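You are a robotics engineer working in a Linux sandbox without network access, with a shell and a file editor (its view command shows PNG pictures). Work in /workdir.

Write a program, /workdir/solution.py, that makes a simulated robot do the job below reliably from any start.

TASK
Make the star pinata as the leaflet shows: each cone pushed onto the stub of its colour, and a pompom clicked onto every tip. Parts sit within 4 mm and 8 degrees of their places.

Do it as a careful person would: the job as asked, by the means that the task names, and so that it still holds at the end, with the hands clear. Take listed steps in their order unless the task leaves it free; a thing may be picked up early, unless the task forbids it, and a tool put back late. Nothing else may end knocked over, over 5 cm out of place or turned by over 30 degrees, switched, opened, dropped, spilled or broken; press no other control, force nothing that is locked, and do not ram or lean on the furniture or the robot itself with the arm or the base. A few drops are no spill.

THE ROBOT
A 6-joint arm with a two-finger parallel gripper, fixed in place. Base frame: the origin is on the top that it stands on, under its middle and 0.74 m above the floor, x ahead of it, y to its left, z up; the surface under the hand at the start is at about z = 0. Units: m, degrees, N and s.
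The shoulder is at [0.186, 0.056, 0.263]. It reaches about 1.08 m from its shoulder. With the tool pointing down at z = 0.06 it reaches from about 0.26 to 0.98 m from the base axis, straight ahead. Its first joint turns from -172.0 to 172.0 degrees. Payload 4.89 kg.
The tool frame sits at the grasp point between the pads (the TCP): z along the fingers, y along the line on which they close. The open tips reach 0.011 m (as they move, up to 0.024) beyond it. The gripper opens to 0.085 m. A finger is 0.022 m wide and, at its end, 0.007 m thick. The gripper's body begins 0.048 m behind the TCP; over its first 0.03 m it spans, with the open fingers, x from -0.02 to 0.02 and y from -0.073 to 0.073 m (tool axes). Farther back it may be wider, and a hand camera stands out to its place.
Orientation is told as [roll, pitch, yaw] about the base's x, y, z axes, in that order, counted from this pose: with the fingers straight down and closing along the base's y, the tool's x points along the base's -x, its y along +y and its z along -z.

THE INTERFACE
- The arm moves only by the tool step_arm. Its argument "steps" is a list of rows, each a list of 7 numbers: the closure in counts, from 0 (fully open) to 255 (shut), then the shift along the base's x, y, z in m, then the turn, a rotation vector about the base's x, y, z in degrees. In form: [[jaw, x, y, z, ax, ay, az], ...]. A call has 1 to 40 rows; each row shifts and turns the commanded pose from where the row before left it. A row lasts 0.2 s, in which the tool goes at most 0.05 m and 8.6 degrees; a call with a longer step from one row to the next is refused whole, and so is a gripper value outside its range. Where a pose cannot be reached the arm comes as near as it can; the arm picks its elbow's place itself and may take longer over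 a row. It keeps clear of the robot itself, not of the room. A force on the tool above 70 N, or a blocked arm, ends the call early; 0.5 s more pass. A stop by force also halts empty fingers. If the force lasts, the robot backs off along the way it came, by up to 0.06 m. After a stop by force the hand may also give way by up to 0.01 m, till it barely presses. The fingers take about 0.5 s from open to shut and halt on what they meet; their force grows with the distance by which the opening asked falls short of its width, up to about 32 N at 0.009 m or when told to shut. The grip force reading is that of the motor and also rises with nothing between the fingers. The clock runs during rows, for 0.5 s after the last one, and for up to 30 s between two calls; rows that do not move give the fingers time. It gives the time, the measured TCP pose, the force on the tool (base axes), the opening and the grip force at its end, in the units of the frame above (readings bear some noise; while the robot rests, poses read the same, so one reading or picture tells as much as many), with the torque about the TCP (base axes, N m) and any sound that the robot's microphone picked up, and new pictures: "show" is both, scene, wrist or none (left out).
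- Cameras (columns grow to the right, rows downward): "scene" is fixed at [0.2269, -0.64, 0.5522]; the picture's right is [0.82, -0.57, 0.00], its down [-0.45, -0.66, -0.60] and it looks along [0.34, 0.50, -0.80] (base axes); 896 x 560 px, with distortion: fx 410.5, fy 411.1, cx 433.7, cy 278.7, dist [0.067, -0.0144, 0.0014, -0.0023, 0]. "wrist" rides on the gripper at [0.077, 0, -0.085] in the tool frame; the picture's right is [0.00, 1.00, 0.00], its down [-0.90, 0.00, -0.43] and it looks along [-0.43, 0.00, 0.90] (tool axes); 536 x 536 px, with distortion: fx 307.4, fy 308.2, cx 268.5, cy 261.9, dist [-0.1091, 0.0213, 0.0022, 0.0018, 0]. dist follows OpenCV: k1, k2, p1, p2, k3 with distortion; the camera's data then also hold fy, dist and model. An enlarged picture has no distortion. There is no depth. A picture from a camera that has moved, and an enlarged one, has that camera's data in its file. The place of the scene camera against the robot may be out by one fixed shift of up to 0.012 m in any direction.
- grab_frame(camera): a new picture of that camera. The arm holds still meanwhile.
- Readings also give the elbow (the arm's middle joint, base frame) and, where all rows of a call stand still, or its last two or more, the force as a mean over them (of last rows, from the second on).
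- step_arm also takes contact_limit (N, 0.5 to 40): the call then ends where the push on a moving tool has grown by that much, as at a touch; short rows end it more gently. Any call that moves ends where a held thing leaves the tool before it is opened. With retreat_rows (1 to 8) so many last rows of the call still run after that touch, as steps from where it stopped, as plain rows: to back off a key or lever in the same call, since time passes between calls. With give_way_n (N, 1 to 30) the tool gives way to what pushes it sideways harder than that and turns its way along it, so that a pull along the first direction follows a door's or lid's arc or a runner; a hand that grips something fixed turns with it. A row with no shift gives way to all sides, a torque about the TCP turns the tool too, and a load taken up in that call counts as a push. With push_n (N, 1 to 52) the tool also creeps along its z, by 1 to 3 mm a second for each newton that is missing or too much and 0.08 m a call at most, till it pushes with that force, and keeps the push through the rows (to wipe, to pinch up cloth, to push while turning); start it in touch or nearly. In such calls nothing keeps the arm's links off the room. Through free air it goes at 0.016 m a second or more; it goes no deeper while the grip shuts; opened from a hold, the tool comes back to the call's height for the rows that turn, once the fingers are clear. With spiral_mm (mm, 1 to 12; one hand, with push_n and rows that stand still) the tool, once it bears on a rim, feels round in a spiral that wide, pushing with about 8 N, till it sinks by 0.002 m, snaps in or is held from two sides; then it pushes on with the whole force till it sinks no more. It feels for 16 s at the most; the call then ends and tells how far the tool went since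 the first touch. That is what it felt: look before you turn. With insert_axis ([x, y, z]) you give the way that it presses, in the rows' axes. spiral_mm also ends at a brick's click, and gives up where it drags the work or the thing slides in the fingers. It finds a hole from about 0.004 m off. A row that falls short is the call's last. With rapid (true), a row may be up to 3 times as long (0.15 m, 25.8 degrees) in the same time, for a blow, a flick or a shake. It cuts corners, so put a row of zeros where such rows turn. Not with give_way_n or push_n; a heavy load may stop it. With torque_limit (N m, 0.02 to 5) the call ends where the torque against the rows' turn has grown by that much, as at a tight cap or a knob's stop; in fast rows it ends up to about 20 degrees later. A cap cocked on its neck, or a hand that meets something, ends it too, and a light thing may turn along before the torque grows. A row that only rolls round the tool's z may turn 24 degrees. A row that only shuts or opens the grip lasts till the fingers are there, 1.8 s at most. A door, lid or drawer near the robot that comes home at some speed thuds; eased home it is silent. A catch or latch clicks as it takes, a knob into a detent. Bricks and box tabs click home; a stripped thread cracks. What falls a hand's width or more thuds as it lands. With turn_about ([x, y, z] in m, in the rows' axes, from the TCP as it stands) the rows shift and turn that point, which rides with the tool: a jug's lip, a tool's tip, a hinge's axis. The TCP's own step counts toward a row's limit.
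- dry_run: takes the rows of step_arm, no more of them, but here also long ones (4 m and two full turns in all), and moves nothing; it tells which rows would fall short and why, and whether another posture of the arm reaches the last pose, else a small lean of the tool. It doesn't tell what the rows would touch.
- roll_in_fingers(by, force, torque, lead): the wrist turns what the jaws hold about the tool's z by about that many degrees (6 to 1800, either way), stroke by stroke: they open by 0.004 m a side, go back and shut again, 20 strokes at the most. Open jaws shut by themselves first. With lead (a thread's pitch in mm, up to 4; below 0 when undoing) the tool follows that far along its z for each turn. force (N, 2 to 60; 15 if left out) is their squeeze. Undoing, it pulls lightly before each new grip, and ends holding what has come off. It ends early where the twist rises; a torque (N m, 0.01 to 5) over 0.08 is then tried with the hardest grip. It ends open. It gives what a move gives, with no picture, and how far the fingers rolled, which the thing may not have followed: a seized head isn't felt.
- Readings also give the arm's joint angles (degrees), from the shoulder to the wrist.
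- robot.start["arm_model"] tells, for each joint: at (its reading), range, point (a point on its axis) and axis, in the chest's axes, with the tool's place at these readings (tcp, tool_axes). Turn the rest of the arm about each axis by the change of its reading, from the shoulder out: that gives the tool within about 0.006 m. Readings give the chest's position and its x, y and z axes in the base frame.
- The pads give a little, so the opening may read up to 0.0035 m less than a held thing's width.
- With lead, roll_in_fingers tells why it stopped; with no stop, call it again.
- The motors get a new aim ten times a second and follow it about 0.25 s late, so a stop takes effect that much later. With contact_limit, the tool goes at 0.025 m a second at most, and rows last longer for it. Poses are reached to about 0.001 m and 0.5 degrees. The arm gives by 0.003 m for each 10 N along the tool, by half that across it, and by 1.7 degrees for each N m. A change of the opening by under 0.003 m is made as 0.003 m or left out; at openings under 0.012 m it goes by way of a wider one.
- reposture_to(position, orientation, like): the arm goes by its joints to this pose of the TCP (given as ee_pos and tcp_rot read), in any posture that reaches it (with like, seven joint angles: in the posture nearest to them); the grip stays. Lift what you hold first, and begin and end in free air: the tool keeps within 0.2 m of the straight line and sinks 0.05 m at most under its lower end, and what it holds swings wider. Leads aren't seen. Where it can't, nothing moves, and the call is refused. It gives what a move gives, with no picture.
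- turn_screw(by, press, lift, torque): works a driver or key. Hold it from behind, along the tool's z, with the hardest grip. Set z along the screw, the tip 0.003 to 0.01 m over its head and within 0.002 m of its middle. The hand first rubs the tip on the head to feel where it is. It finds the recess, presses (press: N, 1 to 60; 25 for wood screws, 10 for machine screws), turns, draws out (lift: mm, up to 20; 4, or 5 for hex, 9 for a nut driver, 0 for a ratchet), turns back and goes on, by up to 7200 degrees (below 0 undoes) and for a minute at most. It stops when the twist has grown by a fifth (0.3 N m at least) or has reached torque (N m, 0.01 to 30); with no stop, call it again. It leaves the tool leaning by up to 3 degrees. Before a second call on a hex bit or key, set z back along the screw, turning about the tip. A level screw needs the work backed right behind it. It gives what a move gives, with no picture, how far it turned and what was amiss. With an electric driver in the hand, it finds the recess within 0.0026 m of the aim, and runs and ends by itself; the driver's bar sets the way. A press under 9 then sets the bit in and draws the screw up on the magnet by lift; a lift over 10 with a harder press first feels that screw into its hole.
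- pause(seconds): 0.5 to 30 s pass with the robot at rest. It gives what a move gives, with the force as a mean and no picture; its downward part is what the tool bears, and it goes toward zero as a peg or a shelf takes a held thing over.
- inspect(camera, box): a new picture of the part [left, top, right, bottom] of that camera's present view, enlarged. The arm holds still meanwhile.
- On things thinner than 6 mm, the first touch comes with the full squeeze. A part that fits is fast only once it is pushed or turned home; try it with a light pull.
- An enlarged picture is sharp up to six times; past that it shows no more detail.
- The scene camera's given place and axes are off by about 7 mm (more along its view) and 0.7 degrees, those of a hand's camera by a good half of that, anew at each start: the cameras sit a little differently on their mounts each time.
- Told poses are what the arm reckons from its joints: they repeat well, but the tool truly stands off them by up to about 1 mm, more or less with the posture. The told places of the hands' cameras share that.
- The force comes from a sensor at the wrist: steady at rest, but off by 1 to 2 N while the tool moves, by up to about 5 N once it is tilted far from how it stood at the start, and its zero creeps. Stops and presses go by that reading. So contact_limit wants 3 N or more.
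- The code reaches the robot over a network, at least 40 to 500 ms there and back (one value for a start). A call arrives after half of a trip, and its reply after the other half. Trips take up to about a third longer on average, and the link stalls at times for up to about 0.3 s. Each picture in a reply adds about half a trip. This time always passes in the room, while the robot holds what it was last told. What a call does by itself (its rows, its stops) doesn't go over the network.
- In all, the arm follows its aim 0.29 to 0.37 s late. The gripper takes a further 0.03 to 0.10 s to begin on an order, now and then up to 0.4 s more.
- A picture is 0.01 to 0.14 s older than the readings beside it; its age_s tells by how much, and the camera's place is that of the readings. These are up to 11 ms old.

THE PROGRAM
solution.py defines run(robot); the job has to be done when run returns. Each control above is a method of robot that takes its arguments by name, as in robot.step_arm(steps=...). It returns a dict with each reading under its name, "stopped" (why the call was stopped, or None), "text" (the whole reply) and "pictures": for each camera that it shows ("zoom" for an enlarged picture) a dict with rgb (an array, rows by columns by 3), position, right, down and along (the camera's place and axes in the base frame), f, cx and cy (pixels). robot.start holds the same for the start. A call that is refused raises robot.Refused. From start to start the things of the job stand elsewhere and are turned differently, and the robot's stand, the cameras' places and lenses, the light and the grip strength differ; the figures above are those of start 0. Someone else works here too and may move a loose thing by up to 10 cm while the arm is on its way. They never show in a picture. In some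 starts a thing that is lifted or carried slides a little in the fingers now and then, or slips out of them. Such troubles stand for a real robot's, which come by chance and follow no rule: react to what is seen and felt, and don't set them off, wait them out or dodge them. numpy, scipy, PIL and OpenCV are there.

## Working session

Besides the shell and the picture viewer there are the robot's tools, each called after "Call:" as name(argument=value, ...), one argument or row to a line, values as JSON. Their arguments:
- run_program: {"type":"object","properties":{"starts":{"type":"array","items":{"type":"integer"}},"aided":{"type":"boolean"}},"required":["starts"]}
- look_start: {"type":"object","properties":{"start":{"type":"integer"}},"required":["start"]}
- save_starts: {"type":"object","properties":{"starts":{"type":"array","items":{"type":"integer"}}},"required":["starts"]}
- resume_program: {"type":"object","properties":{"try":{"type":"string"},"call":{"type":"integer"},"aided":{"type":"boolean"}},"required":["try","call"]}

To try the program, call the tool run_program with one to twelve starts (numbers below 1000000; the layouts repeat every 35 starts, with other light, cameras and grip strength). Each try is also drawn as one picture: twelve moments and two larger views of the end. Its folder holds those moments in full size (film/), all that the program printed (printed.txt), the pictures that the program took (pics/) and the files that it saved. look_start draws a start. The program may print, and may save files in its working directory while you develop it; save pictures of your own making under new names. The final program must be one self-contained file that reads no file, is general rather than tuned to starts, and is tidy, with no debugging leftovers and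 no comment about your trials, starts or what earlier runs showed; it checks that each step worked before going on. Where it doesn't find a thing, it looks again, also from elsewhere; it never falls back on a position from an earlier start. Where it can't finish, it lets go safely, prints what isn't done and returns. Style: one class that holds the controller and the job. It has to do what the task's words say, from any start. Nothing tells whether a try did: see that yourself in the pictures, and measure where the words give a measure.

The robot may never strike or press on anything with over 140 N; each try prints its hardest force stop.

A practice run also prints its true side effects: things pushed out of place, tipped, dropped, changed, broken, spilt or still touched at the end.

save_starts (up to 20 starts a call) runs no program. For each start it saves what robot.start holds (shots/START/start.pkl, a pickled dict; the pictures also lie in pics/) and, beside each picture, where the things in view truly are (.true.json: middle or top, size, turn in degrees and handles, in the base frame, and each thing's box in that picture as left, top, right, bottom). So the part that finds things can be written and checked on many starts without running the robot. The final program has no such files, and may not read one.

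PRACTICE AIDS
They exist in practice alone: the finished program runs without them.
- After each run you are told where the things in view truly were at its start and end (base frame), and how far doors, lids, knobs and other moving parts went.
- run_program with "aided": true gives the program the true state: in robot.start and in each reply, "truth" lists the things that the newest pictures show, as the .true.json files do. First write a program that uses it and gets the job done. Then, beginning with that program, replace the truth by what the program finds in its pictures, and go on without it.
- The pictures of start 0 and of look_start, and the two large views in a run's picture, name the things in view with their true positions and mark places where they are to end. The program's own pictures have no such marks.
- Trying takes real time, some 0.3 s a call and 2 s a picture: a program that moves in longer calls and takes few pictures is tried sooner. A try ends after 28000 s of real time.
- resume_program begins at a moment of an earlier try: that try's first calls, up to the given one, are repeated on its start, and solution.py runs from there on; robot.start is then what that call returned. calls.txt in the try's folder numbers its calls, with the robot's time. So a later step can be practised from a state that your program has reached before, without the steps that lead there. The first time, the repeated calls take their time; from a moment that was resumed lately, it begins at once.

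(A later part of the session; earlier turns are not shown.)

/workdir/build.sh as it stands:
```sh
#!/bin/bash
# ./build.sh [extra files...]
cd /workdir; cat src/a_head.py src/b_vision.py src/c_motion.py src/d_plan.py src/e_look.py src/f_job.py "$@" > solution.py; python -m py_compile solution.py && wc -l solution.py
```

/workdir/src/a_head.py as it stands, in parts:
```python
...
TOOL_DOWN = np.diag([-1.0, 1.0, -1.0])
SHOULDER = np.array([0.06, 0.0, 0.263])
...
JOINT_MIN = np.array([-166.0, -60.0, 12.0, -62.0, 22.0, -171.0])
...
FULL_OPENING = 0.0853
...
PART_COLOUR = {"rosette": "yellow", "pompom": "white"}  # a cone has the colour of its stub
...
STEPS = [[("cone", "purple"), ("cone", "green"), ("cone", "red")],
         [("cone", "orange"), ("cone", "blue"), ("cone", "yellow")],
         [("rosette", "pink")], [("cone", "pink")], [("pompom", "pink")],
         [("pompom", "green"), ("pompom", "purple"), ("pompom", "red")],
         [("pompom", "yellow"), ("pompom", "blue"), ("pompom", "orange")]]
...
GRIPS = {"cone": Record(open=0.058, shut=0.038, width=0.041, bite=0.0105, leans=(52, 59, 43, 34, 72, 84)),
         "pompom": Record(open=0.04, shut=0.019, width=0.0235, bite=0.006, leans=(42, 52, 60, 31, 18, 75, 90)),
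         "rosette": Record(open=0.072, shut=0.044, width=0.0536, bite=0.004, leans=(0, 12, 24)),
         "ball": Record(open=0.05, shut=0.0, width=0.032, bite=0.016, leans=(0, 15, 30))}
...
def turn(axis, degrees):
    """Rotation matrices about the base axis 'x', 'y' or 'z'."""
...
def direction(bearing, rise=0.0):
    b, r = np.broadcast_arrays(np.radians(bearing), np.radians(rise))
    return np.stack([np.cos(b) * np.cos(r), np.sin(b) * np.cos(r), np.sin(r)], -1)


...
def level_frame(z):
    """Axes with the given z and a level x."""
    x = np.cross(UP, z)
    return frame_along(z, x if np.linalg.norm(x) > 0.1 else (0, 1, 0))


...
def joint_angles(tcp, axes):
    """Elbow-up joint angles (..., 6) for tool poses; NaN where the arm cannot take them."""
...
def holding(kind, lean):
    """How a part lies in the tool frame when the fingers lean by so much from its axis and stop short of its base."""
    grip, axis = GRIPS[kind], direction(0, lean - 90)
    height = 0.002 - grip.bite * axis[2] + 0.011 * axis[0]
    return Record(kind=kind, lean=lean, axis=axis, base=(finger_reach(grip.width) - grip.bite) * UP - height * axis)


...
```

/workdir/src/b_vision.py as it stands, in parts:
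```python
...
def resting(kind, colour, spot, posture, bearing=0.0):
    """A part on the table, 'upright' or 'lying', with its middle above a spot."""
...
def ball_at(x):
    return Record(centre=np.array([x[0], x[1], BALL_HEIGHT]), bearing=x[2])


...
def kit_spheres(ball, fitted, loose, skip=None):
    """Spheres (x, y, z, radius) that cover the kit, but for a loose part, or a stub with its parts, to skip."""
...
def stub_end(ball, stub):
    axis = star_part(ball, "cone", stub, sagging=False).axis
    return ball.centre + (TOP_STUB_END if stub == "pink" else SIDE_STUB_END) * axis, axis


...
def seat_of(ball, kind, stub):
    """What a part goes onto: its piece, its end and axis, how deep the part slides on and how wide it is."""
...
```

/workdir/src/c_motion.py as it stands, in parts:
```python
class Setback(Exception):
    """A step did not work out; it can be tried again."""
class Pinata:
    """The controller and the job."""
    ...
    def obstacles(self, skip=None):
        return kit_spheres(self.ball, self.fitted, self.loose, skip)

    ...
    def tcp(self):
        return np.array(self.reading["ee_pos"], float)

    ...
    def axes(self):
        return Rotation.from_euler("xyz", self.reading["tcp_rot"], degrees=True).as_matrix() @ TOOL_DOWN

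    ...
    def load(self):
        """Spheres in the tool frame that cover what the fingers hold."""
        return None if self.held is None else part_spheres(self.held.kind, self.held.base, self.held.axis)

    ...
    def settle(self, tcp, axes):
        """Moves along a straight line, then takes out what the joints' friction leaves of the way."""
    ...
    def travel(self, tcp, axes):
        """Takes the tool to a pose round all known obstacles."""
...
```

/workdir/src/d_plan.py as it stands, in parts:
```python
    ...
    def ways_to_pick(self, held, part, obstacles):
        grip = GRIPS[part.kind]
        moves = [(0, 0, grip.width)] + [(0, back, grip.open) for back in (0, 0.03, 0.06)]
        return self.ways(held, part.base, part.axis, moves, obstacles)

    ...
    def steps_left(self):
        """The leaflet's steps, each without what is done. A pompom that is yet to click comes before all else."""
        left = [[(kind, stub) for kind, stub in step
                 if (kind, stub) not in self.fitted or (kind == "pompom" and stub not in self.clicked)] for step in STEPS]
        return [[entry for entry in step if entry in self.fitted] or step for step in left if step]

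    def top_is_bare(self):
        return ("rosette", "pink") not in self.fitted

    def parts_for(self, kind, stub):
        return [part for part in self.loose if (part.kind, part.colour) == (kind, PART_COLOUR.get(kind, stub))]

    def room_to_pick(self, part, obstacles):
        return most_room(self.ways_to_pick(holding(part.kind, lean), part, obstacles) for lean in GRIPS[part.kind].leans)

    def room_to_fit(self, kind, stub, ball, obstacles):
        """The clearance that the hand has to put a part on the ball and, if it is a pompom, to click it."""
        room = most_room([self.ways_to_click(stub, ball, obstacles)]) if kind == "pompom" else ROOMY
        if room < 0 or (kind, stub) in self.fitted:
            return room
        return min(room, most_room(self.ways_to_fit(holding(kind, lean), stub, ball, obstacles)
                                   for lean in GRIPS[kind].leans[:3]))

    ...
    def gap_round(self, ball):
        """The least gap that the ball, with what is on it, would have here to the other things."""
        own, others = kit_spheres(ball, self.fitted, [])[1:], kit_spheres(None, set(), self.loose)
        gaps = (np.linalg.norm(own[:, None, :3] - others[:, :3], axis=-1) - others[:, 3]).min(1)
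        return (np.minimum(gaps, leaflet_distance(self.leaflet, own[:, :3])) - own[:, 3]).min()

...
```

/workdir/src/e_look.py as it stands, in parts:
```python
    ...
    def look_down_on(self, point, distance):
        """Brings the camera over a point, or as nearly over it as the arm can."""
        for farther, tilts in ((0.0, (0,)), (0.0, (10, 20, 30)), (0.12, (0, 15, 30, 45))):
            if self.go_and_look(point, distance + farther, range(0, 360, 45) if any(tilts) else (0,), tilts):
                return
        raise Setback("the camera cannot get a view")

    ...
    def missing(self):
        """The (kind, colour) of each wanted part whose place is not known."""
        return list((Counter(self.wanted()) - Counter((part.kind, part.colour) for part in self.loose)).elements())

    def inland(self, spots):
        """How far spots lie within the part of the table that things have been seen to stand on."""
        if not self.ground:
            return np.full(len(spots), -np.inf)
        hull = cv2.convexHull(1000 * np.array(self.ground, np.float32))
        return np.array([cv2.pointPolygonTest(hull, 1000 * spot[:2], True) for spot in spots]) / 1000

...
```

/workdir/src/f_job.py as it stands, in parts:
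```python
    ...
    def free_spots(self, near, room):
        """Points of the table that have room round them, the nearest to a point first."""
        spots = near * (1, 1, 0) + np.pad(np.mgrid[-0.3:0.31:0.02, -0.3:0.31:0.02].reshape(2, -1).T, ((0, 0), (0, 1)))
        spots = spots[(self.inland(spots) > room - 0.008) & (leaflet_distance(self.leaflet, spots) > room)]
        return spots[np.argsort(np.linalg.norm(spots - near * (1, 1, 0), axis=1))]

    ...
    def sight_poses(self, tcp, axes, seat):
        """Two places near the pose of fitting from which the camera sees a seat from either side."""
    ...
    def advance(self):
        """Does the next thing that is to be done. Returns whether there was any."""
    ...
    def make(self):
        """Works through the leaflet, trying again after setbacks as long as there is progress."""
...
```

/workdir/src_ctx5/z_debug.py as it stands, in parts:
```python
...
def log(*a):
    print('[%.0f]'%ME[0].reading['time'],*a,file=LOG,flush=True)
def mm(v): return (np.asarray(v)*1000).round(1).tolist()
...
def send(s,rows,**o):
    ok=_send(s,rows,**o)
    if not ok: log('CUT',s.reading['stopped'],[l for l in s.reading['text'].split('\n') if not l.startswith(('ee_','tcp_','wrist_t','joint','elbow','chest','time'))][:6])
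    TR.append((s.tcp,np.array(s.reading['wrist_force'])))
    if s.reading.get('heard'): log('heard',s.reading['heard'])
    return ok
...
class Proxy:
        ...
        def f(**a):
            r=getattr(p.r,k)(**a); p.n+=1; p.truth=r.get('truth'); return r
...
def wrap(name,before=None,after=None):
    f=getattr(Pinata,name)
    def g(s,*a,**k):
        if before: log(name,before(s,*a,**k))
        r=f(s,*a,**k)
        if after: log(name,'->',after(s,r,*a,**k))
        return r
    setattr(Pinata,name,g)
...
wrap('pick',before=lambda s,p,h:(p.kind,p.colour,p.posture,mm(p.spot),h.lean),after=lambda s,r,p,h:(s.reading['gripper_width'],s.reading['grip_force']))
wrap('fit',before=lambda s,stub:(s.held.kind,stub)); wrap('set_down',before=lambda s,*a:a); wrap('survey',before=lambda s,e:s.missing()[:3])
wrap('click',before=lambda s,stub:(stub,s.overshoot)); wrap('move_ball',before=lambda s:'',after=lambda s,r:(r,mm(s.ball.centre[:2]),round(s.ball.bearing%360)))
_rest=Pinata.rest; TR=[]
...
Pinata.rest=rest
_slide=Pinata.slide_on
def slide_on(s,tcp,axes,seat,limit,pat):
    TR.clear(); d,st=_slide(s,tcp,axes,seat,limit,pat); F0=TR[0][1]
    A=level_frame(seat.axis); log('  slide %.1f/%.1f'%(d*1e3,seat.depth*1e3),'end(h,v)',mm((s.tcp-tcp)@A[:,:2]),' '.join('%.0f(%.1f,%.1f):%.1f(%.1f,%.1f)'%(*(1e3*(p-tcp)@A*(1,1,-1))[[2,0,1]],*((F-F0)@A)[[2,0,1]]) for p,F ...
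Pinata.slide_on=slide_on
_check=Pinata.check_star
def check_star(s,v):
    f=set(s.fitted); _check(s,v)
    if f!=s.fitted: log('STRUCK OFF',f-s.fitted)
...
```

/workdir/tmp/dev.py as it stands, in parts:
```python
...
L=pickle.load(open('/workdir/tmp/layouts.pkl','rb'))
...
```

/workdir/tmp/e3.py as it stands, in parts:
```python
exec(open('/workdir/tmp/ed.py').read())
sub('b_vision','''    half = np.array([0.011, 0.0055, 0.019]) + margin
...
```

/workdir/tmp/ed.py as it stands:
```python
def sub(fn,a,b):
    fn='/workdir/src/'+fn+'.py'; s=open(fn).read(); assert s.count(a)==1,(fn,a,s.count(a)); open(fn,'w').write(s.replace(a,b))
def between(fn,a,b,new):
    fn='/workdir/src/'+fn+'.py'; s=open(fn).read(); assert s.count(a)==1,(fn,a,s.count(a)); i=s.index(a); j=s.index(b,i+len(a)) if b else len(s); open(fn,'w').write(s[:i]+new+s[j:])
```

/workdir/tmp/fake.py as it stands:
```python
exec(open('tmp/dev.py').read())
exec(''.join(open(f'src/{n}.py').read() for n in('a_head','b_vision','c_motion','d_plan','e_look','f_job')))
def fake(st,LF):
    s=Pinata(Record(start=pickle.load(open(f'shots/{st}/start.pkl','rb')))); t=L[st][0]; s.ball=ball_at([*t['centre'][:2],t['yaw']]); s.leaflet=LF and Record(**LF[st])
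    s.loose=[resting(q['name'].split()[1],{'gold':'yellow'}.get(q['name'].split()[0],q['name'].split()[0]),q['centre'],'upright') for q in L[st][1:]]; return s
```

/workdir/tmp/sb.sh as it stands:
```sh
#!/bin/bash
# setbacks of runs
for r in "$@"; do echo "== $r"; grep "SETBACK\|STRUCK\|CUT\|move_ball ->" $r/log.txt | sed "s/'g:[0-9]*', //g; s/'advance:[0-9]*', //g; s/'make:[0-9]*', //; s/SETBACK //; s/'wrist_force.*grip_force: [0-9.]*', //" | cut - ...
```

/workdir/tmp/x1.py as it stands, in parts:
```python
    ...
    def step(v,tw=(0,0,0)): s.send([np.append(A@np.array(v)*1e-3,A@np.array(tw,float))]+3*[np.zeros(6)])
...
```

```bash
cd /workdir && python - <<'E'
exec(open('/workdir/tmp/ed.py').read())
sub('z_debug',"wrap('survey',before=lambda s,e:s.missing()[:3])","wrap('survey',before=lambda s,e,*a:(s.missing()[:3],a),after=lambda s,r,*a:(len(r),s.missing()[:3]))")
sub('z_debug',"wrap('move_ball',before=lambda s:'',after=lambda s,r:(r,mm(s.ball.centre[:2]),round(s.ball.bearing%360)))","""wrap('press',before=lambda s,*a:a,after=lambda s,r,*a:s.sounds)
wrap('shift_ball',before=lambda s,g,w:(s.top_is_bare(),mm(s.ball.centre[:2]),round(s.ball.bearing%360),'to',mm(g.centre[:2]),round(g.bearing%360),mm(w.gaps.max())))
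_make_room=Pinata.make_room
def make_room(s):
    t=time.process_time()
    try: return _make_room(s)
    finally:
        if time.process_time()-t>3: log('  make_room cpu %.0f'%(time.process_time()-t))
Pinata.make_room=make_room
_proud=Pinata.stands_proud
def stands_proud(s,v,stub):
    r=_proud(s,v,stub); r and log('PROUD',stub); return r
Pinata.stands_proud=stands_proud""")
between('z_debug',"_slide=Pinata.slide_on","_check=Pinata.check_star","""_slide=Pinata.slide
def slide(s,seat,line,goal,zero,limit,pat):
    TR.clear(); p0=s.tcp; d=st=None
    try: d,st=_slide(s,seat,line,goal,zero,limit,pat); return d,st
    finally:
        A=level_frame(seat.axis); log('  slide%s %s/%.1f'%('' if goal>0 else '-off',d and round(d*1e3,1),seat.depth*1e3),st,'end(h,v)',mm((s.tcp-p0)@A[:,:2]),' '.join('%.0f(%.1f,%.1f):%.1f(%.1f,%.1f)'%(*(1e3*(p-p0)@A*(1,1,-1))[[2,0,1]],*((F-zero)@A)[[2,0,1]]) for p,F in TR if np.linalg.norm(F-zero)>1.0))
Pinata.slide=slide
""")
sub('z_debug',"if not ok: log('CUT',s.reading['stopped'],","if not ok: log('CUT',s.joints,s.reading['stopped'],")
E
sed -i 's/move_ball ->/shift_ball\\|PROUD\\|make_room/' tmp/sb.sh; cat tmp/sb.sh; ./build.sh src/z_debug.py
cat > tmp/ksim.py <<'E'
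# kinematic simulation with faked vision: finds planning dead ends
import sys,time,pickle,traceback
exec(open('/workdir/tmp/fake.py').read())
LF=pickle.load(open('/workdir/tmp/leaflets2.pkl','rb'))
class Bot:
    def __init__(b,st):
        b.start=pickle.load(open(f'/workdir/shots/{st}/start.pkl','rb')); b.tcp=np.array(b.start['ee_pos'],float)
        b.axes=Rotation.from_euler('xyz',b.start['tcp_rot'],degrees=True).as_matrix()@TOOL_DOWN; b.t=0; b.w=.0853; b.grip=None; b.calls=0; b.bad=0
        b.q=np.delete(np.array(b.start['joint angles'],float),2)
    def reading(b):
        q=joint_angles(b.tcp,b.axes)
        if np.isnan(q).any(): b.bad+=1; b.sim.ev('NAN POSE',[f.name for f in traceback.extract_stack()[-7:-2]])
        else: b.q=q
        held=b.grip and b.w<GRIPS[b.grip].width
        return {'time':b.t,'ee_pos':b.tcp.copy(),'tcp_rot':Rotation.from_matrix(b.axes@TOOL_DOWN).as_euler('xyz',degrees=True),'gripper_width':GRIPS[b.grip].width if held else b.w,'grip_force':8. if held else 0.,'joint angles':np.insert(b.q,2,0),'wrist_force':[0,0,0],'stopped':None,'text':''}
    def step_arm(b,steps,**k):
        b.calls+=1
        for r in steps:
            b.w=FULL_OPENING*(1-r[0]/255); b.tcp=b.tcp+r[1:4]; b.axes=Rotation.from_rotvec(r[4:],degrees=True).as_matrix()@b.axes; b.t+=.2
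        b.t+=.5; return b.reading()
    def pause(b,seconds): b.t+=seconds; return b.reading()
def examine(view,part,others): return part,1.
def refit_ball(views,ball,*a): return ball,1.
class Sim(Pinata):
    def __init__(s,st,seed,kick=0.):
        b=Bot(st); super().__init__(b); b.sim=s; s.st=st; s.events=[]; s.rng=np.random.default_rng(seed); s.kick=kick; s.slow=0
        t=L[st][0]; s.ball=ball_at([*t['centre'][:2],t['yaw']]); s.leaflet=Record(**LF[st]); s.calibrated=True
        s.loose=[resting(q['name'].split()[1],{'gold':'yellow'}.get(q['name'].split()[0],q['name'].split()[0]),q['centre'],'upright') for q in L[st][1:]]
        corners = s.leaflet.foot + [(-0.2, 0, 0), (0.2, 0, 0), (0, 0.15, 0)] @ turn("z", s.leaflet.bearing).T
        s.ground = [point[:2] for point in (*corners, *(s.ball.centre + 0.053 * direction(range(0, 360, 30))))]
        for part in s.loose: s.ground += [part.spot + step[:2] for step in 0.02 * direction(range(0, 360, 90))]
        for k,c in s.missing():
            for _ in range(999):
                p=s.rng.choice(s.free_spots(s.ball.centre,.04))
                if np.linalg.norm((p-s.ball.centre)[:2])>.13 and min(np.linalg.norm(p[:2]-q.spot) for q in s.loose)>.08: break
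            s.loose.append(resting(k,c,p,'upright'))
        for p in s.loose: p.score,p.range,p.time=.9,.6,0
    def ev(s,*a): s.events.append((len(s.fitted),)+a)
    def picture(s,*a): s.robot.t+=1; return Record()
    def take_stock(s,v):
        for p in s.loose:
            if np.linalg.norm(p.spot-s.tcp[:2])<.25: p.range,p.time=.4,s.reading['time']
    def survey(s,*a): return []
    def look_at_ball(s):
        if s.rng.random()<s.kick: s.disturb()
        s.look_down_on(s.ball.centre,0.52 if s.fitted else 0.44)
    def disturb(s):
        for _ in range(50):
            g=Record(centre=s.ball.centre+s.rng.uniform(.03,.1)*direction(s.rng.uniform(0,360)),bearing=s.ball.bearing+s.rng.uniform(-15,15))
            if s.gap_round(g)>.005 and s.inland([g.centre])[0]>.03: s.ev('kick',(1e3*(g.centre-s.ball.centre)[:2]).round()); s.ball=g; return
    def check_star(s,v): pass
    def stands_proud(s,v,stub): return False
    def measure_held(s): pass
    def pick(s,part,held):
        s.robot.grip=part.kind; s.ev('pick',part.kind,held.lean); super().pick(part,held)
    def measure_seat(s,stub,tcp,axes):
        seat=seat_of(s.ball,s.held.kind,stub)
        for place in s.sight_poses(tcp,axes,seat): s.travel(place,axes)
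        return seat
    def push_on(s,seat,axes,limit):
        s.settle(seat.end-seat.depth*seat.axis-axes@s.held.base,axes); return True
    def set_down(s,stub=None): s.ev('SET_DOWN',stub); super().set_down(stub)
    def press(s,stub,f): super().press(stub,f); s.sounds='snap'
    def tap(s,stub):
        super().tap(stub); ax=stub_end(s.ball,stub)[1]*(1,1,0)
        g=Record(centre=s.ball.centre-s.rng.uniform(.005,.02)*ax,bearing=s.ball.bearing+s.rng.normal(0,1.5)); s.ball=g
        if s.rng.random()<.8: s.sounds='snap'
    def shift_ball(s,g,w):
        s.robot.grip='ball' if s.top_is_bare() else None; s.ev('SHIFT' if s.top_is_bare() else 'TURN',round(1e3*np.linalg.norm(g.centre-s.ball.centre)),round(g.bearing-s.ball.bearing)); super().shift_ball(g,w)
    def make_room(s):
        t=time.process_time()
        try: return super().make_room()
        finally: s.slow=max(s.slow,time.process_time()-t)
_sb=Setback.__init__; CUR=[None]
def sbinit(e,*a):
    _sb(e,*a)
    if 'not clicked' not in a[0]: CUR[0].ev('SB',a[0],[f.name for f in traceback.extract_stack()[-4:-1]])
Setback.__init__=sbinit
def one(st,seed,kick):
    s=Sim(st,seed,kick); CUR[0]=s; t=time.process_time()
    try: s.make()
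    except Exception: traceback.print_exc()
    ev=[e for e in s.events if e[1]!='pick']
    print(st,seed,'OK ' if not s.steps_left() else 'FAIL','cpu %.0f slow %.0f t %.0f'%(time.process_time()-t,s.slow,s.robot.t),ev[:9],len(ev),flush=True); return s
if __name__=='__main__':
    kick=float(sys.argv[1]); seed=int(sys.argv[2])
    for st in map(int,sys.argv[3:]): one(st,seed,kick)
E
timeout 550 python tmp/ksim.py 0 0 4 5 6 7
```

```text
#!/bin/bash
# setbacks of runs
for r in "$@"; do echo "== $r"; grep "SETBACK\|STRUCK\|CUT\|shift_ball\|PROUD\|make_room" $r/log.txt | sed "s/'g:[0-9]*', //g; s/'advance:[0-9]*', //g; s/'make:[0-9]*', //; s/SETBACK //; s/'wrist_force.*grip_force: [0-9.]*', //" | cut -c1-150; done
1909 solution.py
4 0 OK  cpu 31 slow 19 t 532 [(0, 'SHIFT', 63, 0)] 1
5 0 OK  cpu 15 slow 0 t 516 [] 0
6 0 OK  cpu 35 slow 22 t 581 [(0, 'SHIFT', 63, -20), (14, 'TURN', 0, 60)] 2
Not finished, as no cone can be reached. Not done: cone on green, cone on orange, cone on blue, cone on yellow, rosette on pink, cone on pink, pompom on pink, pompom on green, pompom on purple, pompom on red, pompom on yellow, pompom on blue, pompom on orange
7 0 FAIL cpu 85 slow 6 t 79 [(2, 'SB', 'no cone can be reached', ['advance', 'fetch', 'choose']), (2, 'SB', 'no cone can be reached', ['advance', 'fetch', 'choose']), (2, 'SB', 'no cone can be reached', ['advance', 'fetch', 'choose']), (2, 'SB', 'no cone can be reached', ['advance', 'fetch', 'choose']), (2, 'SB', 'no cone can be reached', ['advance', 'fetch', 'choose']), (2, 'SB', 'no cone can be reached', ['advance', 'fetch', 'choose']), (2, 'SB', 'no cone can be reached', ['advance', 'fetch', 'choose']), (2, 'SB', 'no cone can be reached', ['advance', 'fetch', 'choose']), (2, 'SB', 'no cone can be reached', ['advance', 'fetch', 'choose'])]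 12
```

```bash
cd /workdir && export OMP_NUM_THREADS=1 OPENBLAS_NUM_THREADS=1; sed -i 's/ev\[:9\],len(ev)/[e for i,e in enumerate(ev) if e not in ev[:i]][:9],len(ev)/' tmp/ksim.py; (python tmp/ksim.py 0 0 8 9 10 11 12 13 14 15 16 17 18 19 20 > tmp/k1.txt 2>&1 &  python tmp/ksim.py 0 0 21 22 23 24 25 26 27 28 29 30 31 32 34 > tmp/k2.txt 2>&1 ; wait); cut -c1-330 tmp/k1.txt tmp/k2.txt
```

```text
8 0 OK  cpu 10 slow 0 t 525 [] 0
9 0 OK  cpu 12 slow 0 t 523 [(14, 'TURN', 0, 20)] 1
Not finished, as no cone can be reached. Not done: cone on red, cone on orange, cone on blue, cone on yellow, rosette on pink, cone on pink, pompom on pink, pompom on green, pompom on purple, pompom on red, pompom on yellow, pompom on blue, pompom on orange
10 0 FAIL cpu 73 slow 6 t 99 [(1, 'SET_DOWN', 'green'), (2, 'SB', 'no cone can be reached', ['advance', 'fetch', 'choose'])] 13
11 0 OK  cpu 117 slow 17 t 582 [(10, 'TURN', 0, 20), (14, 'SET_DOWN', 'orange')] 2
12 0 OK  cpu 15 slow 1 t 578 [(0, 'SHIFT', 57, 0), (14, 'SET_DOWN', 'orange')] 2
Not finished, as no pompom can be reached. Not done: pompom on orange
13 0 FAIL cpu 24 slow 5 t 532 [(0, 'SHIFT', 28, 30), (14, 'SB', 'no pompom can be reached', ['advance', 'fetch', 'choose'])] 13
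14 0 OK  cpu 19 slow 1 t 611 [(0, 'SHIFT', 20, -10), (13, 'SET_DOWN', 'blue'), (14, 'SET_DOWN', 'orange')] 3
15 0 OK  cpu 28 slow 18 t 525 [(0, 'SHIFT', 60, 0)] 1
16 0 OK  cpu 13 slow 1 t 528 [(0, 'SHIFT', 0, 20)] 1
17 0 OK  cpu 84 slow 72 t 548 [(0, 'SHIFT', 117, -10)] 1
18 0 OK  cpu 12 slow 0 t 552 [] 0
19 0 OK  cpu 17 slow 0 t 627 [(0, 'SHIFT', 0, -10), (11, 'SB', 'the camera cannot get a view', ['fit', 'measure_seat', 'sight_poses']), (11, 'SET_DOWN', None), (13, 'SET_DOWN', 'blue'), (14, 'SET_DOWN', 'orange')] 7
20 0 OK  cpu 26 slow 12 t 566 [(0, 'SHIFT', 63, -10), (14, 'SET_DOWN', 'orange')] 2
21 0 OK  cpu 11 slow 0 t 525 [] 0
22 0 OK  cpu 12 slow 1 t 534 [(0, 'SHIFT', 20, 30)] 1
23 0 OK  cpu 16 slow 3 t 573 [(0, 'SHIFT', 122, -20)] 1
Not finished, as no cone can be reached. Not done: cone on green, cone on orange, cone on blue, cone on yellow, rosette on pink, cone on pink, pompom on pink, pompom on green, pompom on purple, pompom on red, pompom on yellow, pompom on blue, pompom on orange
24 0 FAIL cpu 13 slow 1 t 92 [(0, 'SHIFT', 45, -20), (2, 'SB', 'no cone can be reached', ['advance', 'fetch', 'choose'])] 13
Not finished, as no cone can be reached. Not done: cone on orange, rosette on pink, cone on pink, pompom on pink, pompom on green, pompom on purple, pompom on red, pompom on yellow, pompom on blue, pompom on orange
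25 0 FAIL cpu 14 slow 3 t 182 [(0, 'SHIFT', 20, 20), (5, 'SB', 'no cone can be reached', ['advance', 'fetch', 'choose'])] 13
26 0 OK  cpu 13 slow 1 t 536 [(0, 'SHIFT', 20, -20)] 1
27 0 OK  cpu 23 slow 1 t 584 [(0, 'SHIFT', 40, -20), (4, 'SB', 'there is no free way for the arm', ['fit', 'measure_seat', 'travel'])] 2
Not finished, as no pompom can be reached. Not done: pompom on yellow
28 0 FAIL cpu 32 slow 14 t 512 [(0, 'SHIFT', 60, 20), (14, 'SB', 'no pompom can be reached', ['advance', 'fetch', 'choose'])] 13
29 0 OK  cpu 27 slow 15 t 535 [(0, 'SHIFT', 57, 20)] 1
Not finished, as no pompom can be reached. Not done: pompom on blue
30 0 FAIL cpu 19 slow 1 t 509 [(0, 'SHIFT', 0, 10), (14, 'SB', 'no pompom can be reached', ['advance', 'fetch', 'choose'])] 13
31 0 OK  cpu 90 slow 48 t 537 [(1, 'SHIFT', 100, -20)] 1
32 0 OK  cpu 15 slow 4 t 539 [(0, 'SHIFT', 20, -20)] 1
34 0 OK  cpu 12 slow 1 t 577 [(0, 'SHIFT', 20, 0), (14, 'SET_DOWN', 'blue')] 2
```

```bash
cd /workdir && export OMP_NUM_THREADS=1 OPENBLAS_NUM_THREADS=1; cat > tmp/t_reach.py <<'E'
__name__='x'; exec(open('/workdir/tmp/ksim.py').read())
for st in range(4,35):
    s=Sim(st,0); CUR[0]=s; out=[]
    for p in s.loose:
        ob=kit_spheres(None,set(),[])
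        g=[s.ways_to_pick(holding(p.kind,l),p,ob).gaps.max() for l in GRIPS[p.kind].leans]
        lf=s.leaflet; s.leaflet=Record(foot=np.array([9,9,0.]),bearing=0)
        g0=[s.ways_to_pick(holding(p.kind,l),p,ob).gaps.max() for l in GRIPS[p.kind].leans]; s.leaflet=lf
        if max(g)<.014:
            loc=(p.base-lf.foot)@turn('z',lf.bearing)
            print(st,p.kind,p.colour,p.spot,'r %.2f'%np.linalg.norm(p.spot-SHOULDER[:2]),'loc',loc[:2].round(2),(1e3*np.array(g)).round(),(1e3*np.array(g0)).round(), 'sh',((SHOULDER-lf.foot)@turn('z',lf.bearing))[:2].round(2))
E
python tmp/t_reach.py
```

```text
11 cone red [ 0.119 -0.294] r 0.30 loc [ 0.27 -0.  ] [ 12.  12.  12.  10. -17. -43.] [ 27.  12.  43.  47. -17. -43.] sh [0.57 0.06]
13 cone blue [ 0.903 -0.407] r 0.94 loc [ 0.42 -0.3 ] [   4.    3.    7.    7.  -46. -127.] [  27.   12.   43.   47.  -46. -127.] sh [-0.43  0.11]
13 pompom white [ 0.956 -0.285] r 0.94 loc [ 0.47 -0.17] [   -2.    -8.   -13.     0.    -8.   -61. -1000.] [   45.    28.    11.    53.    60.   -61. -1000.] sh [-0.43  0.11]
25 cone orange [ 1.036 -0.431] r 1.07 loc [-0.36 -0.33] [-1000. -1000. -1000. -1000. -1000. -1000.] [-1000. -1000. -1000. -1000. -1000. -1000.] sh [0.62 0.11]
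28 pompom white [ 1.022 -0.371] r 1.03 loc [ 0.49 -0.3 ] [  -32.   -32.   -33.   -40. -1000.   -82. -1000.] [   45.    28.    11.    53. -1000.   -82. -1000.] sh [-0.45  0.12]
30 pompom white [ 0.965 -0.504] r 1.04 loc [ 0.44 -0.39] [    6.     9.     7.    -5. -1000.   -83. -1000.] [   45.    28.    11.    53. -1000.   -83. -1000.] sh [-0.48  0.1 ]
33 cone green [ 0.964 -0.489] r 1.03 loc [ 0.48 -0.35] [  -48.   -53.   -43.   -47.   -68. -1000.] [   27.    12.    43.    47.   -68. -1000.] sh [-0.41  0.16]
33 pompom white [ 0.855 -0.476] r 0.93 loc [ 0.38 -0.33] [    0.    -7.   -15.     3.    -3.   -71. -1000.] [   45.    28.    11.    53.    60.   -70. -1000.] sh [-0.41  0.16]
```

```bash
cd /workdir && ls runs | tail -40 | tr '\n' ' '; ls runs/030_start28 | tr '\n' ' '; cat runs/030_start28/log.txt | cut -c1-200; cat tmp/sh3.py
```

```text
022_start21 023_start21 024_start0 024_start1 024_start2 024_start3 024_start4 024_start6 025_start33 025_start5 025_start9 026_start40 026_start42 026_start43 026_start44 026_start45 026_start46 027_start46 028_start46 029_start12 029_start13 029_start14 029_start15 029_start16 029_start17 029_start18 029_start19 029_start20 029_start22 029_start23 030_start24 030_start25 030_start26 030_start27 030_start28 030_start29 030_start30 030_start31 030_start32 030_start34 calls.txt film film.png log.txt pics printed.txt solution.py t0.txt v001.pkl v001_leaf.jpg v002.pkl v002_leaf.jpg v003.pkl v003_leaf.jpg v004.pkl v004_leaf.jpg v005.pkl v005_leaf.jpg v006.pkl v006_leaf.jpg v007.pkl v007_leaf.jpg v008.pkl v008_leaf.jpg v009.pkl v009_leaf.jpg v010.pkl v010_leaf.jpg v011.pkl v012.pkl v012_ball.jpg v013.pkl v014.pkl v015.pkl v016.pkl v017.pkl v018.pkl v019.pkl v020.pkl v021.pkl v022.pkl v023.pkl v023_ball.jpg [15]   leaflet [1, 2, 3] [512.1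, -96.7] 2.6 share 0.44 score 67 d 0.239
[15] survey [('cone', 'purple'), ('cone', 'green'), ('cone', 'red')]
[47]   leaflet [4, 5, 6, 7, 8] [512.3, -109.0] 3.2 share 0.40 score 81 d 0.236
[47]   leaflet [4, 5, 6, 7, 8] [512.3, -109.0] 3.2 share 0.40 score 81 d 0.236
[60]   leaflet [9, 10] [518.5, -101.3] 3.0 share 0.68 score 73 d 0.244
[60] find_room -> ('leaflet', array([ 0.518, -0.101]), 3, 15, [])
[67] look_at_ball -> (12, [566.5, -292.8], 35.7, 15)
[117] calibrate -> ([-1.5, -2.0, 4.4], array([ 0.37, -0.02,  0.16]))
[128] look_at_ball -> (23, [564.4, -288.5], 35.6, 15)
exec(open('tmp/fake.py').read())
r=sys.argv[1]; ims=[]
for n in sys.argv[2:]:
    v=load_view('runs/%s/v%03d.pkl'%(r,int(n))); print(n,joint_angles(*v.tool).round(0),end=' '); ims.append(draw(v,[part_piece(p) for p in v.s.loose]))
sheet(ims,4,400)
```

```bash
cd /workdir && python - <<'E'
import cv2,numpy as np
ims=[cv2.resize(cv2.imread('runs/030_start28/'+f),(450,450)) for f in ('v009_leaf.jpg','v010_leaf.jpg','v004_leaf.jpg')]
sc=[cv2.resize(cv2.imread(f'shots/{s}/pics/000_scene.png'),(675,422)) for s in (28,33)]
cv2.imwrite('tmp/a.png',np.vstack([np.hstack(ims),np.hstack(sc)]))
E
cat runs/030_start28/printed.txt | head; ls runs/030_start28/film
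```

```text
fitted 0 clicked 0 setbacks 0 pics 23 cpu 13
00_0s.png
01_13s.png
02_20s.png
03_33s.png
04_46s.png
05_60s.png
06_65s.png
07_81s.png
08_94s.png
09_106s.png
10_112s.png
11_129s.png
```

View /workdir/tmp/a.png

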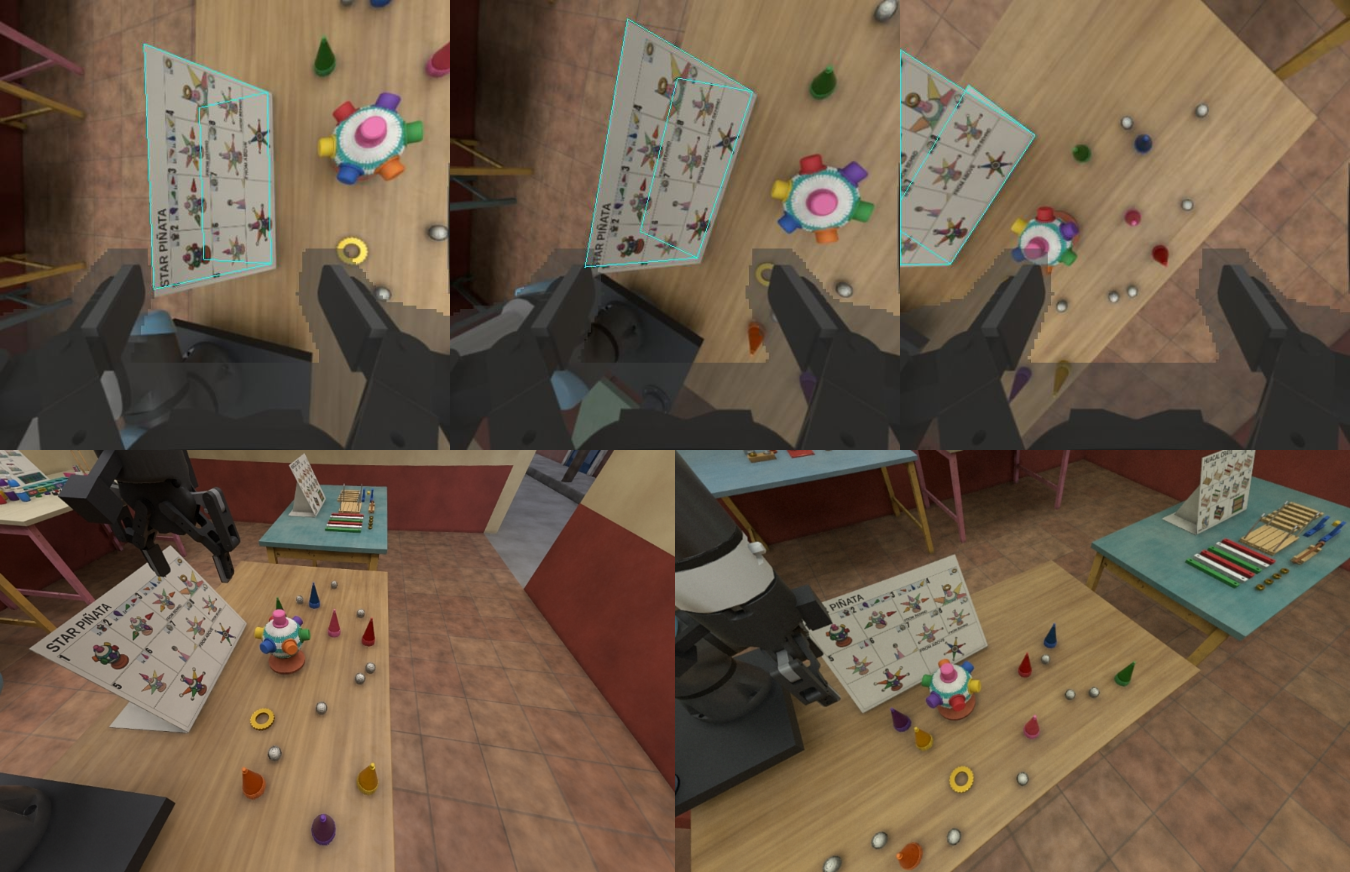

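```bash
cd /workdir && export OMP_NUM_THREADS=1 OPENBLAS_NUM_THREADS=1; cat > tmp/t_reach2.py <<'E'
__name__='x'; exec(open('/workdir/tmp/ksim.py').read())
for st in (13,28,30,33):
    s=Sim(st,0); CUR[0]=s; lf=s.leaflet; ob=kit_spheres(None,set(),[])
    def g(p): return max(s.ways_to_pick(holding(p.kind,l),p,ob).gaps.max() for l in GRIPS[p.kind].leans)
    p=min(s.loose,key=g); print(st,p.kind,p.spot,lf)
    for dx,dy,tw in [(0,0,0),(.04,0,0),(0,.04,0),(0,0,-10),(0,0,-20),(.04,0,-10),(.03,.02,-10),(.02,.035,-10),(.03,.02,-15),(.04,0,-20),(0,-.04,0),(.0,-.04,20)]:
        c=lf.foot+turn('z',lf.bearing)@(dx,.08+dy,0); s.leaflet=Record(foot=c-turn('z',lf.bearing+tw)@(0,.08,0),bearing=lf.bearing+tw)
        print('  ',dx,dy,tw,'%.0f'%(1e3*g(p)),end=';')
    print()
E
python tmp/t_reach2.py; cat runs/025_start33/log.txt | grep -i "leaflet\|ease" | cut -c1-150;  cat runs/029_start13/log.txt | grep -i "leaflet\|ease" | cut -c1-150; grep -i -A3 "leaflet\|side eff" runs/025_start33/printed.txt | head -20; grep -l leaflet shots/*/pics/*.true.json | head -3
```

```text
13 pompom [ 0.956 -0.285] namespace(foot=array([ 0.4888, -0.1082,  0.    ]), bearing=np.float64(-0.2675365191044667), share=0.6204819277108434, score=np.float32(72.50357))
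   0 0 0 0;   0.04 0 0 18;   0 0.04 0 15;   0 0 -10 17;   0 0 -20 45;   0.04 0 -10 34;   0.03 0.02 -10 41;   0.02 0.035 -10 45;   0.03 0.02 -15 53;   0.04 0 -20 53;   0 -0.04 0 18;   0.0 -0.04 20 49;
28 pompom [ 1.022 -0.371] namespace(foot=array([ 0.5185, -0.1013,  0.    ]), bearing=np.float64(2.9600335209138318), share=0.6786703601108033, score=np.float32(72.917786))
   0 0 0 -32;   0.04 0 0 -7;   0 0.04 0 -1;   0 0 -10 1;   0 0 -20 32;   0.04 0 -10 26;   0.03 0.02 -10 30;   0.02 0.035 -10 34;   0.03 0.02 -15 45;   0.04 0 -20 45;   0 -0.04 0 -37;   0.0 -0.04 20 -28;
30 pompom [ 0.965 -0.504] namespace(foot=array([ 0.5356, -0.1092,  0.    ]), bearing=np.float64(-1.0112966625094069), share=0.6426666666666667, score=np.float32(76.5391))
   0 0 0 9;   0.04 0 0 32;   0 0.04 0 35;   0 0 -10 38;   0 0 -20 53;   0.04 0 -10 47;   0.03 0.02 -10 53;   0.02 0.035 -10 53;   0.03 0.02 -15 53;   0.04 0 -20 53;   0 -0.04 0 -14;   0.0 -0.04 20 -37;
33 cone [ 0.964 -0.489] namespace(foot=array([ 0.4735, -0.1491,  0.    ]), bearing=np.float64(0.9589110422381705), share=0.48464163822525597, score=np.float32(56.213203))
   0 0 0 -43;   0.04 0 0 -35;   0 0.04 0 -27;   0 0 -10 -21;   0 0 -20 9;   0.04 0 -10 -8;   0.03 0.02 -10 2;   0.02 0.035 -10 12;   0.03 0.02 -15 19;   0.04 0 -20 25;   0 -0.04 0 -34;   0.0 -0.04 20 -28;
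[13]   leaflet [1, 2, 3] [479.2, -147.9] 0.9 share 0.66 score 69 d 0.207
[47]   leaflet [4, 5, 6, 7, 8] [486.6, -149.3] 1.1 share 0.30 score 82 d 0.214
[47]   leaflet [4, 5, 6, 7, 8] [486.6, -149.3] 1.1 share 0.30 score 82 d 0.214
[55]   leaflet [9, 10] [497.2, -150.4] 2.5 share 0.39 score 72 d 0.221
[55] find_room -> ('leaflet', array([ 0.497, -0.15 ]), 3, 15, [])
[12]   leaflet [1, 2, 3] [492.5, -131.2] 1.3 share 0.75 score 68 d 0.219
[33] ease_aside -> [494.1, 42.4, 391.1]
[59]   leaflet [4, 5, 6, 7, 8] [483.1, -116.9] -0.0 share 0.64 score 74 d 0.216
[59]   leaflet [4, 5, 6, 7, 8] [483.1, -116.9] -0.0 share 0.64 score 74 d 0.216
[70]   leaflet [9, 10] [488.8, -108.2] -0.3 share 0.62 score 73 d 0.223
[70] find_room -> ('leaflet', array([ 0.489, -0.108]), 0, 16, [])
```

```bash
cd /workdir && export OMP_NUM_THREADS=1 OPENBLAS_NUM_THREADS=1; cat > tmp/t_why.py <<'E'
__name__='x'; exec(open('/workdir/tmp/ksim.py').read())
def why(s):
    for kind,stub in s.steps_left()[0]:
        print('  ',kind,stub,'ball',s.ball.centre[:2].round(3),round(s.ball.bearing),'fit %.0f'%(1e3*s.room_to_fit(kind,stub,s.ball,s.obstacles(stub))))
        for p in s.parts_for(kind,stub):
            g=lambda ob:(1e3*np.array([s.ways_to_pick(holding(p.kind,l),p,ob).gaps.max() for l in GRIPS[p.kind].leans])).round()
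            print('    ',p.spot,'all',g(s.obstacles(p)),'ball only',g(kit_spheres(s.ball,s.fitted,[])),'none',g(kit_spheres(None,set(),[])))
            lf=s.leaflet; s.leaflet=Record(foot=np.array([9,9,0.]),bearing=0); print('      no leaflet',g(s.obstacles(p))); s.leaflet=lf
            print('      near',[(q.kind,(1e3*(q.spot-p.spot)).round()) for q in s.loose if 0<np.linalg.norm(q.spot-p.spot)<.2])
for st in map(int,sys.argv[1:]):
    s=Sim(st,0); CUR[0]=s
    try:
        while s.advance(): pass
    except Setback as e:
        while 'not clicked' in str(e):
            try:
                while s.advance(): pass
                break
            except Setback as e2: e=e2
        print(st,e); why(s)
E
python tmp/t_why.py 7 10 24 & python tmp/t_why.py 30 > tmp/k2.txt; wait; cat tmp/k2.txt
```

```text
7 no cone can be reached
   cone green ball [ 0.644 -0.414] -173 fit 14
     [ 0.971 -0.383] all [  -14.   -23.    -6.     1.   -44. -1000.] ball only [  -14.   -23.    -6.     1.   -44. -1000.] none [   27.    12.    33.    29.   -31. -1000.]
      no leaflet [   -5.    -5.    -6.     2.   -44. -1000.]
      near [('cone', array([40., 84.])), ('cone', array([-179.,   -9.])), ('pompom', array([-163., -111.])), ('pompom', array([ 19., -96.]))]
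10 no cone can be reached
   cone red ball [ 0.767 -0.249] -164 fit 14
     [ 1.055 -0.17 ] all [  -54.   -65.   -22.   -10.   -64. -1000.] ball only [  -54.   -65.   -22.   -10.   -64. -1000.] none [   26.    12.    23.    15.   -64. -1000.]
      no leaflet [  -49.   -23.   -22.    10.   -64. -1000.]
      near [('cone', array([  -2., -148.]))]
24 no cone can be reached
   cone green ball [ 0.411 -0.532] 32 fit 14
     [ 0.232 -0.629] all [-11.  -8.  -9.  -0. -18. -43.] ball only [ 27.  12.  43.  47. -17. -43.] none [ 27.  12.  43.  47. -17. -43.]
      no leaflet [ 27.  12.  29.  31. -17. -43.]
      near [('cone', array([ 45., -67.])), ('cone', array([73.,  7.])), ('cone', array([  46., -147.])), ('pompom', array([ 104., -146.]))]
30 no pompom can be reached
   pompom blue ball [ 0.448 -0.372] 177 fit 14
     [ 0.965 -0.504] all [  -19.   -23.   -33.    -8. -1000.   -89. -1000.] ball only [  -19.   -23.   -33.    -8. -1000.   -89. -1000.] none [    6.     9.     7.    -5. -1000.   -83. -1000.]
      no leaflet [    6.    -6.   -19.    -8. -1000.   -89. -1000.]
      near []
```

```bash
cd /workdir && export OMP_NUM_THREADS=1 OPENBLAS_NUM_THREADS=1; cat > tmp/t_awk.py <<'E'
__name__='x'; exec(open('/workdir/tmp/ksim.py').read())
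def table(s,tag):
    for p in s.loose:
        k=max(i for i,step in enumerate(STEPS) for kind,stub in step if (kind,PART_COLOUR.get(kind,stub))==(p.kind,p.colour))
        then={e for step in STEPS[:k+1] for e in step if e!=(p.kind,p.colour)}
        later=[(kind,PART_COLOUR.get(kind,stub)) for step in STEPS[k+1:] for kind,stub in step]
        g=lambda ob:round(1e3*s.room_to_pick(p,ob))
        a=g(kit_spheres(s.ball,then,[q for q in s.loose if (q.kind,q.colour) in later],p))
        if a<9:
            lf=s.leaflet; s.leaflet=Record(foot=np.array([9,9,0.]),bearing=0); nl=g(s.obstacles(p)); s.leaflet=lf
            print(s.st,tag,p.kind,p.colour,'r %.2f dball %.2f'%(np.linalg.norm(p.spot-SHOULDER[:2]),np.linalg.norm(p.spot-s.ball.centre[:2])),'then',a,'now',g(s.obstacles(p)),'-loose',g(kit_spheres(s.ball,set(),[])),'-ball',g(kit_spheres(None,set(),s.loose,p)),'-both',g(kit_spheres(None,set(),[])),'-leaflet',nl,flush=True)
for st in map(int,sys.argv[1:]):
    s=Sim(st,0); CUR[0]=s; table(s,'first')
    if s.make_room(): table(s,'moved')
E
python tmp/t_awk.py $(seq 4 18) > tmp/k1.txt & python tmp/t_awk.py $(seq 19 34) > tmp/k2.txt; wait; cat tmp/k1.txt tmp/k2.txt
```

```text
4 first pompom white r 0.37 dball 0.17 then 6 now 14 -loose 14 -ball 14 -both 14 -leaflet 14
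6 moved pompom white r 0.30 dball 0.18 then 5 now 14 -loose 14 -ball 14 -both 14 -leaflet 14
7 first cone blue r 1.00 dball 0.38 then 1 now 6 -loose 6 -ball 7 -both 14 -leaflet 14
7 first cone green r 0.99 dball 0.33 then 1 now 1 -loose 1 -ball 6 -both 14 -leaflet 2
7 first pompom white r 0.90 dball 0.18 then -1 now 14 -loose 14 -ball 14 -both 14 -leaflet 14
7 first pompom white r 1.05 dball 0.35 then -38 now -24 -loose -24 -ball 14 -both 14 -leaflet -24
10 first cone red r 1.01 dball 0.30 then -10 now -10 -loose -10 -ball 14 -both 14 -leaflet 13
10 first cone pink r 1.04 dball 0.29 then -40 now -28 -loose -28 -ball 14 -both 14 -leaflet -28
10 first pompom white r 0.97 dball 0.23 then 4 now 14 -loose 14 -ball 14 -both 14 -leaflet 14
10 first pompom white r 0.78 dball 0.12 then 7 now 14 -loose 14 -ball 14 -both 14 -leaflet 14
13 first cone blue r 0.94 dball 0.37 then 5 now 7 -loose 7 -ball 7 -both 7 -leaflet 14
13 first pompom white r 0.94 dball 0.41 then 0 now 0 -loose 0 -ball 0 -both 0 -leaflet 14
13 moved cone blue r 0.94 dball 0.34 then 7 now 7 -loose 7 -ball 7 -both 7 -leaflet 14
13 moved pompom white r 0.94 dball 0.39 then 0 now 0 -loose 0 -ball 0 -both 0 -leaflet 14
17 first pompom white r 0.16 dball 0.22 then 4 now 14 -loose 14 -ball 14 -both 14 -leaflet 14
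19 first cone blue r 1.00 dball 0.43 then 7 now 13 -loose 13 -ball 14 -both 14 -leaflet 14
19 moved cone blue r 1.00 dball 0.43 then 7 now 13 -loose 13 -ball 14 -both 14 -leaflet 14
24 first cone green r 0.65 dball 0.23 then 0 now 0 -loose 14 -ball 0 -both 14 -leaflet 14
24 moved cone green r 0.65 dball 0.20 then 0 now 0 -loose 14 -ball 0 -both 14 -leaflet 14
25 first cone orange r 1.07 dball 0.56 then -1000 now -1000 -loose -1000 -ball -1000 -both -1000 -leaflet -1000
25 moved cone orange r 1.07 dball 0.57 then -1000 now -1000 -loose -1000 -ball -1000 -both -1000 -leaflet -1000
28 first pompom white r 1.03 dball 0.46 then -32 now -32 -loose -32 -ball -32 -both -32 -leaflet 7
28 moved pompom white r 1.03 dball 0.46 then -32 now -32 -loose -32 -ball -32 -both -32 -leaflet 14
30 first pompom white r 1.04 dball 0.54 then -7 now -11 -loose 5 -ball -11 -both 9 -leaflet 2
30 moved pompom white r 1.04 dball 0.54 then -7 now -11 -loose 5 -ball -11 -both 9 -leaflet 2
33 first cone green r 1.03 dball 0.51 then -43 now -43 -loose -43 -ball -43 -both -43 -leaflet 14
33 first pompom white r 0.93 dball 0.41 then 3 now 3 -loose 3 -ball 3 -both 3 -leaflet 14
34 first pompom white r 1.01 dball 0.42 then 2 now 10 -loose 10 -ball 14 -both 14 -leaflet 14
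34 moved pompom white r 1.01 dball 0.44 then 2 now 10 -loose 10 -ball 14 -both 14 -leaflet 14
```

```bash
cd /workdir && export OMP_NUM_THREADS=1 OPENBLAS_NUM_THREADS=1; cat > tmp/t_far.py <<'E'
__name__='x'; exec(open('/workdir/tmp/ksim.py').read())
s=Sim(25,0); CUR[0]=s; p=max(s.loose,key=lambda p:np.linalg.norm(p.spot-SHOULDER[:2])); print(p.spot,np.linalg.norm(p.spot-SHOULDER[:2]))
for q3 in (12,8,4):
  JOINT_MIN[2]=q3
  for bite in (.0105,.006,.003):
    GRIPS['cone'].bite=bite
    for up in (0,.008):
        out=[]
        for l in (48,52,56,59,63):
            h=holding('cone',l); h.base=h.base-up*h.axis; w=s.ways_to_pick(h,p,s.obstacles(p)); out.append('%d:%.0f(%d)'%(l,1e3*w.gaps.max(),(w.gaps>0).sum()))
        print(q3,bite,up,*out)
E
python tmp/t_far.py; python - <<'E'
import pickle,numpy as np
L=pickle.load(open('/workdir/tmp/layouts.pkl','rb'))
r=sorted([(round(float(np.hypot(q['centre'][0]-.06,q['centre'][1])),3),st,q['name']) for st in L for q in L[st]])[::-1]
print(r[:14])
E
```

```text
[ 1.036 -0.431] 1.0669287698811012
12 0.0105 0 48:-1000(0) 52:-1000(0) 56:-1000(0) 59:-1000(0) 63:-1000(0)
12 0.0105 0.008 48:-1000(0) 52:-1000(0) 56:-1000(0) 59:-1000(0) 63:-1000(0)
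12 0.006 0 48:1(1) 52:-1(0) 56:-4(0) 59:-7(0) 63:-1000(0)
12 0.006 0.008 48:5(1) 52:-5(0) 56:-5(0) 59:-3(0) 63:-1000(0)
12 0.003 0 48:2(2) 52:-11(0) 56:-9(0) 59:-4(0) 63:-22(0)
12 0.003 0.008 48:8(2) 52:-6(0) 56:-7(0) 59:-15(0) 63:-14(0)
8 0.0105 0 48:-7(0) 52:-1000(0) 56:-9(0) 59:-1000(0) 63:-1000(0)
8 0.0105 0.008 48:-1(0) 52:-4(0) 56:-6(0) 59:-8(0) 63:-1000(0)
8 0.006 0 48:1(1) 52:-1(0) 56:-4(0) 59:-7(0) 63:-24(0)
8 0.006 0.008 48:5(2) 52:-5(0) 56:-5(0) 59:-3(0) 63:-14(0)
8 0.003 0 48:2(2) 52:-11(0) 56:-9(0) 59:-4(0) 63:-22(0)
8 0.003 0.008 48:8(2) 52:-6(0) 56:-7(0) 59:-15(0) 63:-14(0)
4 0.0105 0 48:-7(0) 52:-8(0) 56:-9(0) 59:-21(0) 63:-1000(0)
4 0.0105 0.008 48:-1(0) 52:-4(0) 56:-6(0) 59:-8(0) 63:-1000(0)
4 0.006 0 48:1(1) 52:-1(0) 56:-4(0) 59:-7(0) 63:-24(0)
4 0.006 0.008 48:5(2) 52:-5(0) 56:-5(0) 59:-3(0) 63:-14(0)
4 0.003 0 48:2(2) 52:-11(0) 56:-9(0) 59:-4(0) 63:-22(0)
4 0.003 0.008 48:8(2) 52:-4(0) 56:-7(0) 59:-15(0) 63:-14(0)
[(1.067, 25, 'orange cone'), (1.055, 18, 'orange cone'), (1.046, 7, 'white pompom'), (1.044, 3, 'yellow cone'), (1.043, 10, 'pink cone'), (1.042, 1, 'yellow cone'), (1.036, 30, 'white pompom'), (1.031, 28, 'white pompom'), (1.028, 33, 'green cone'), (1.025, 17, 'green cone'), (1.016, 6, 'pink cone'), (1.009, 10, 'red cone'), (1.007, 34, 'white pompom'), (1.004, 19, 'blue cone')]
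```

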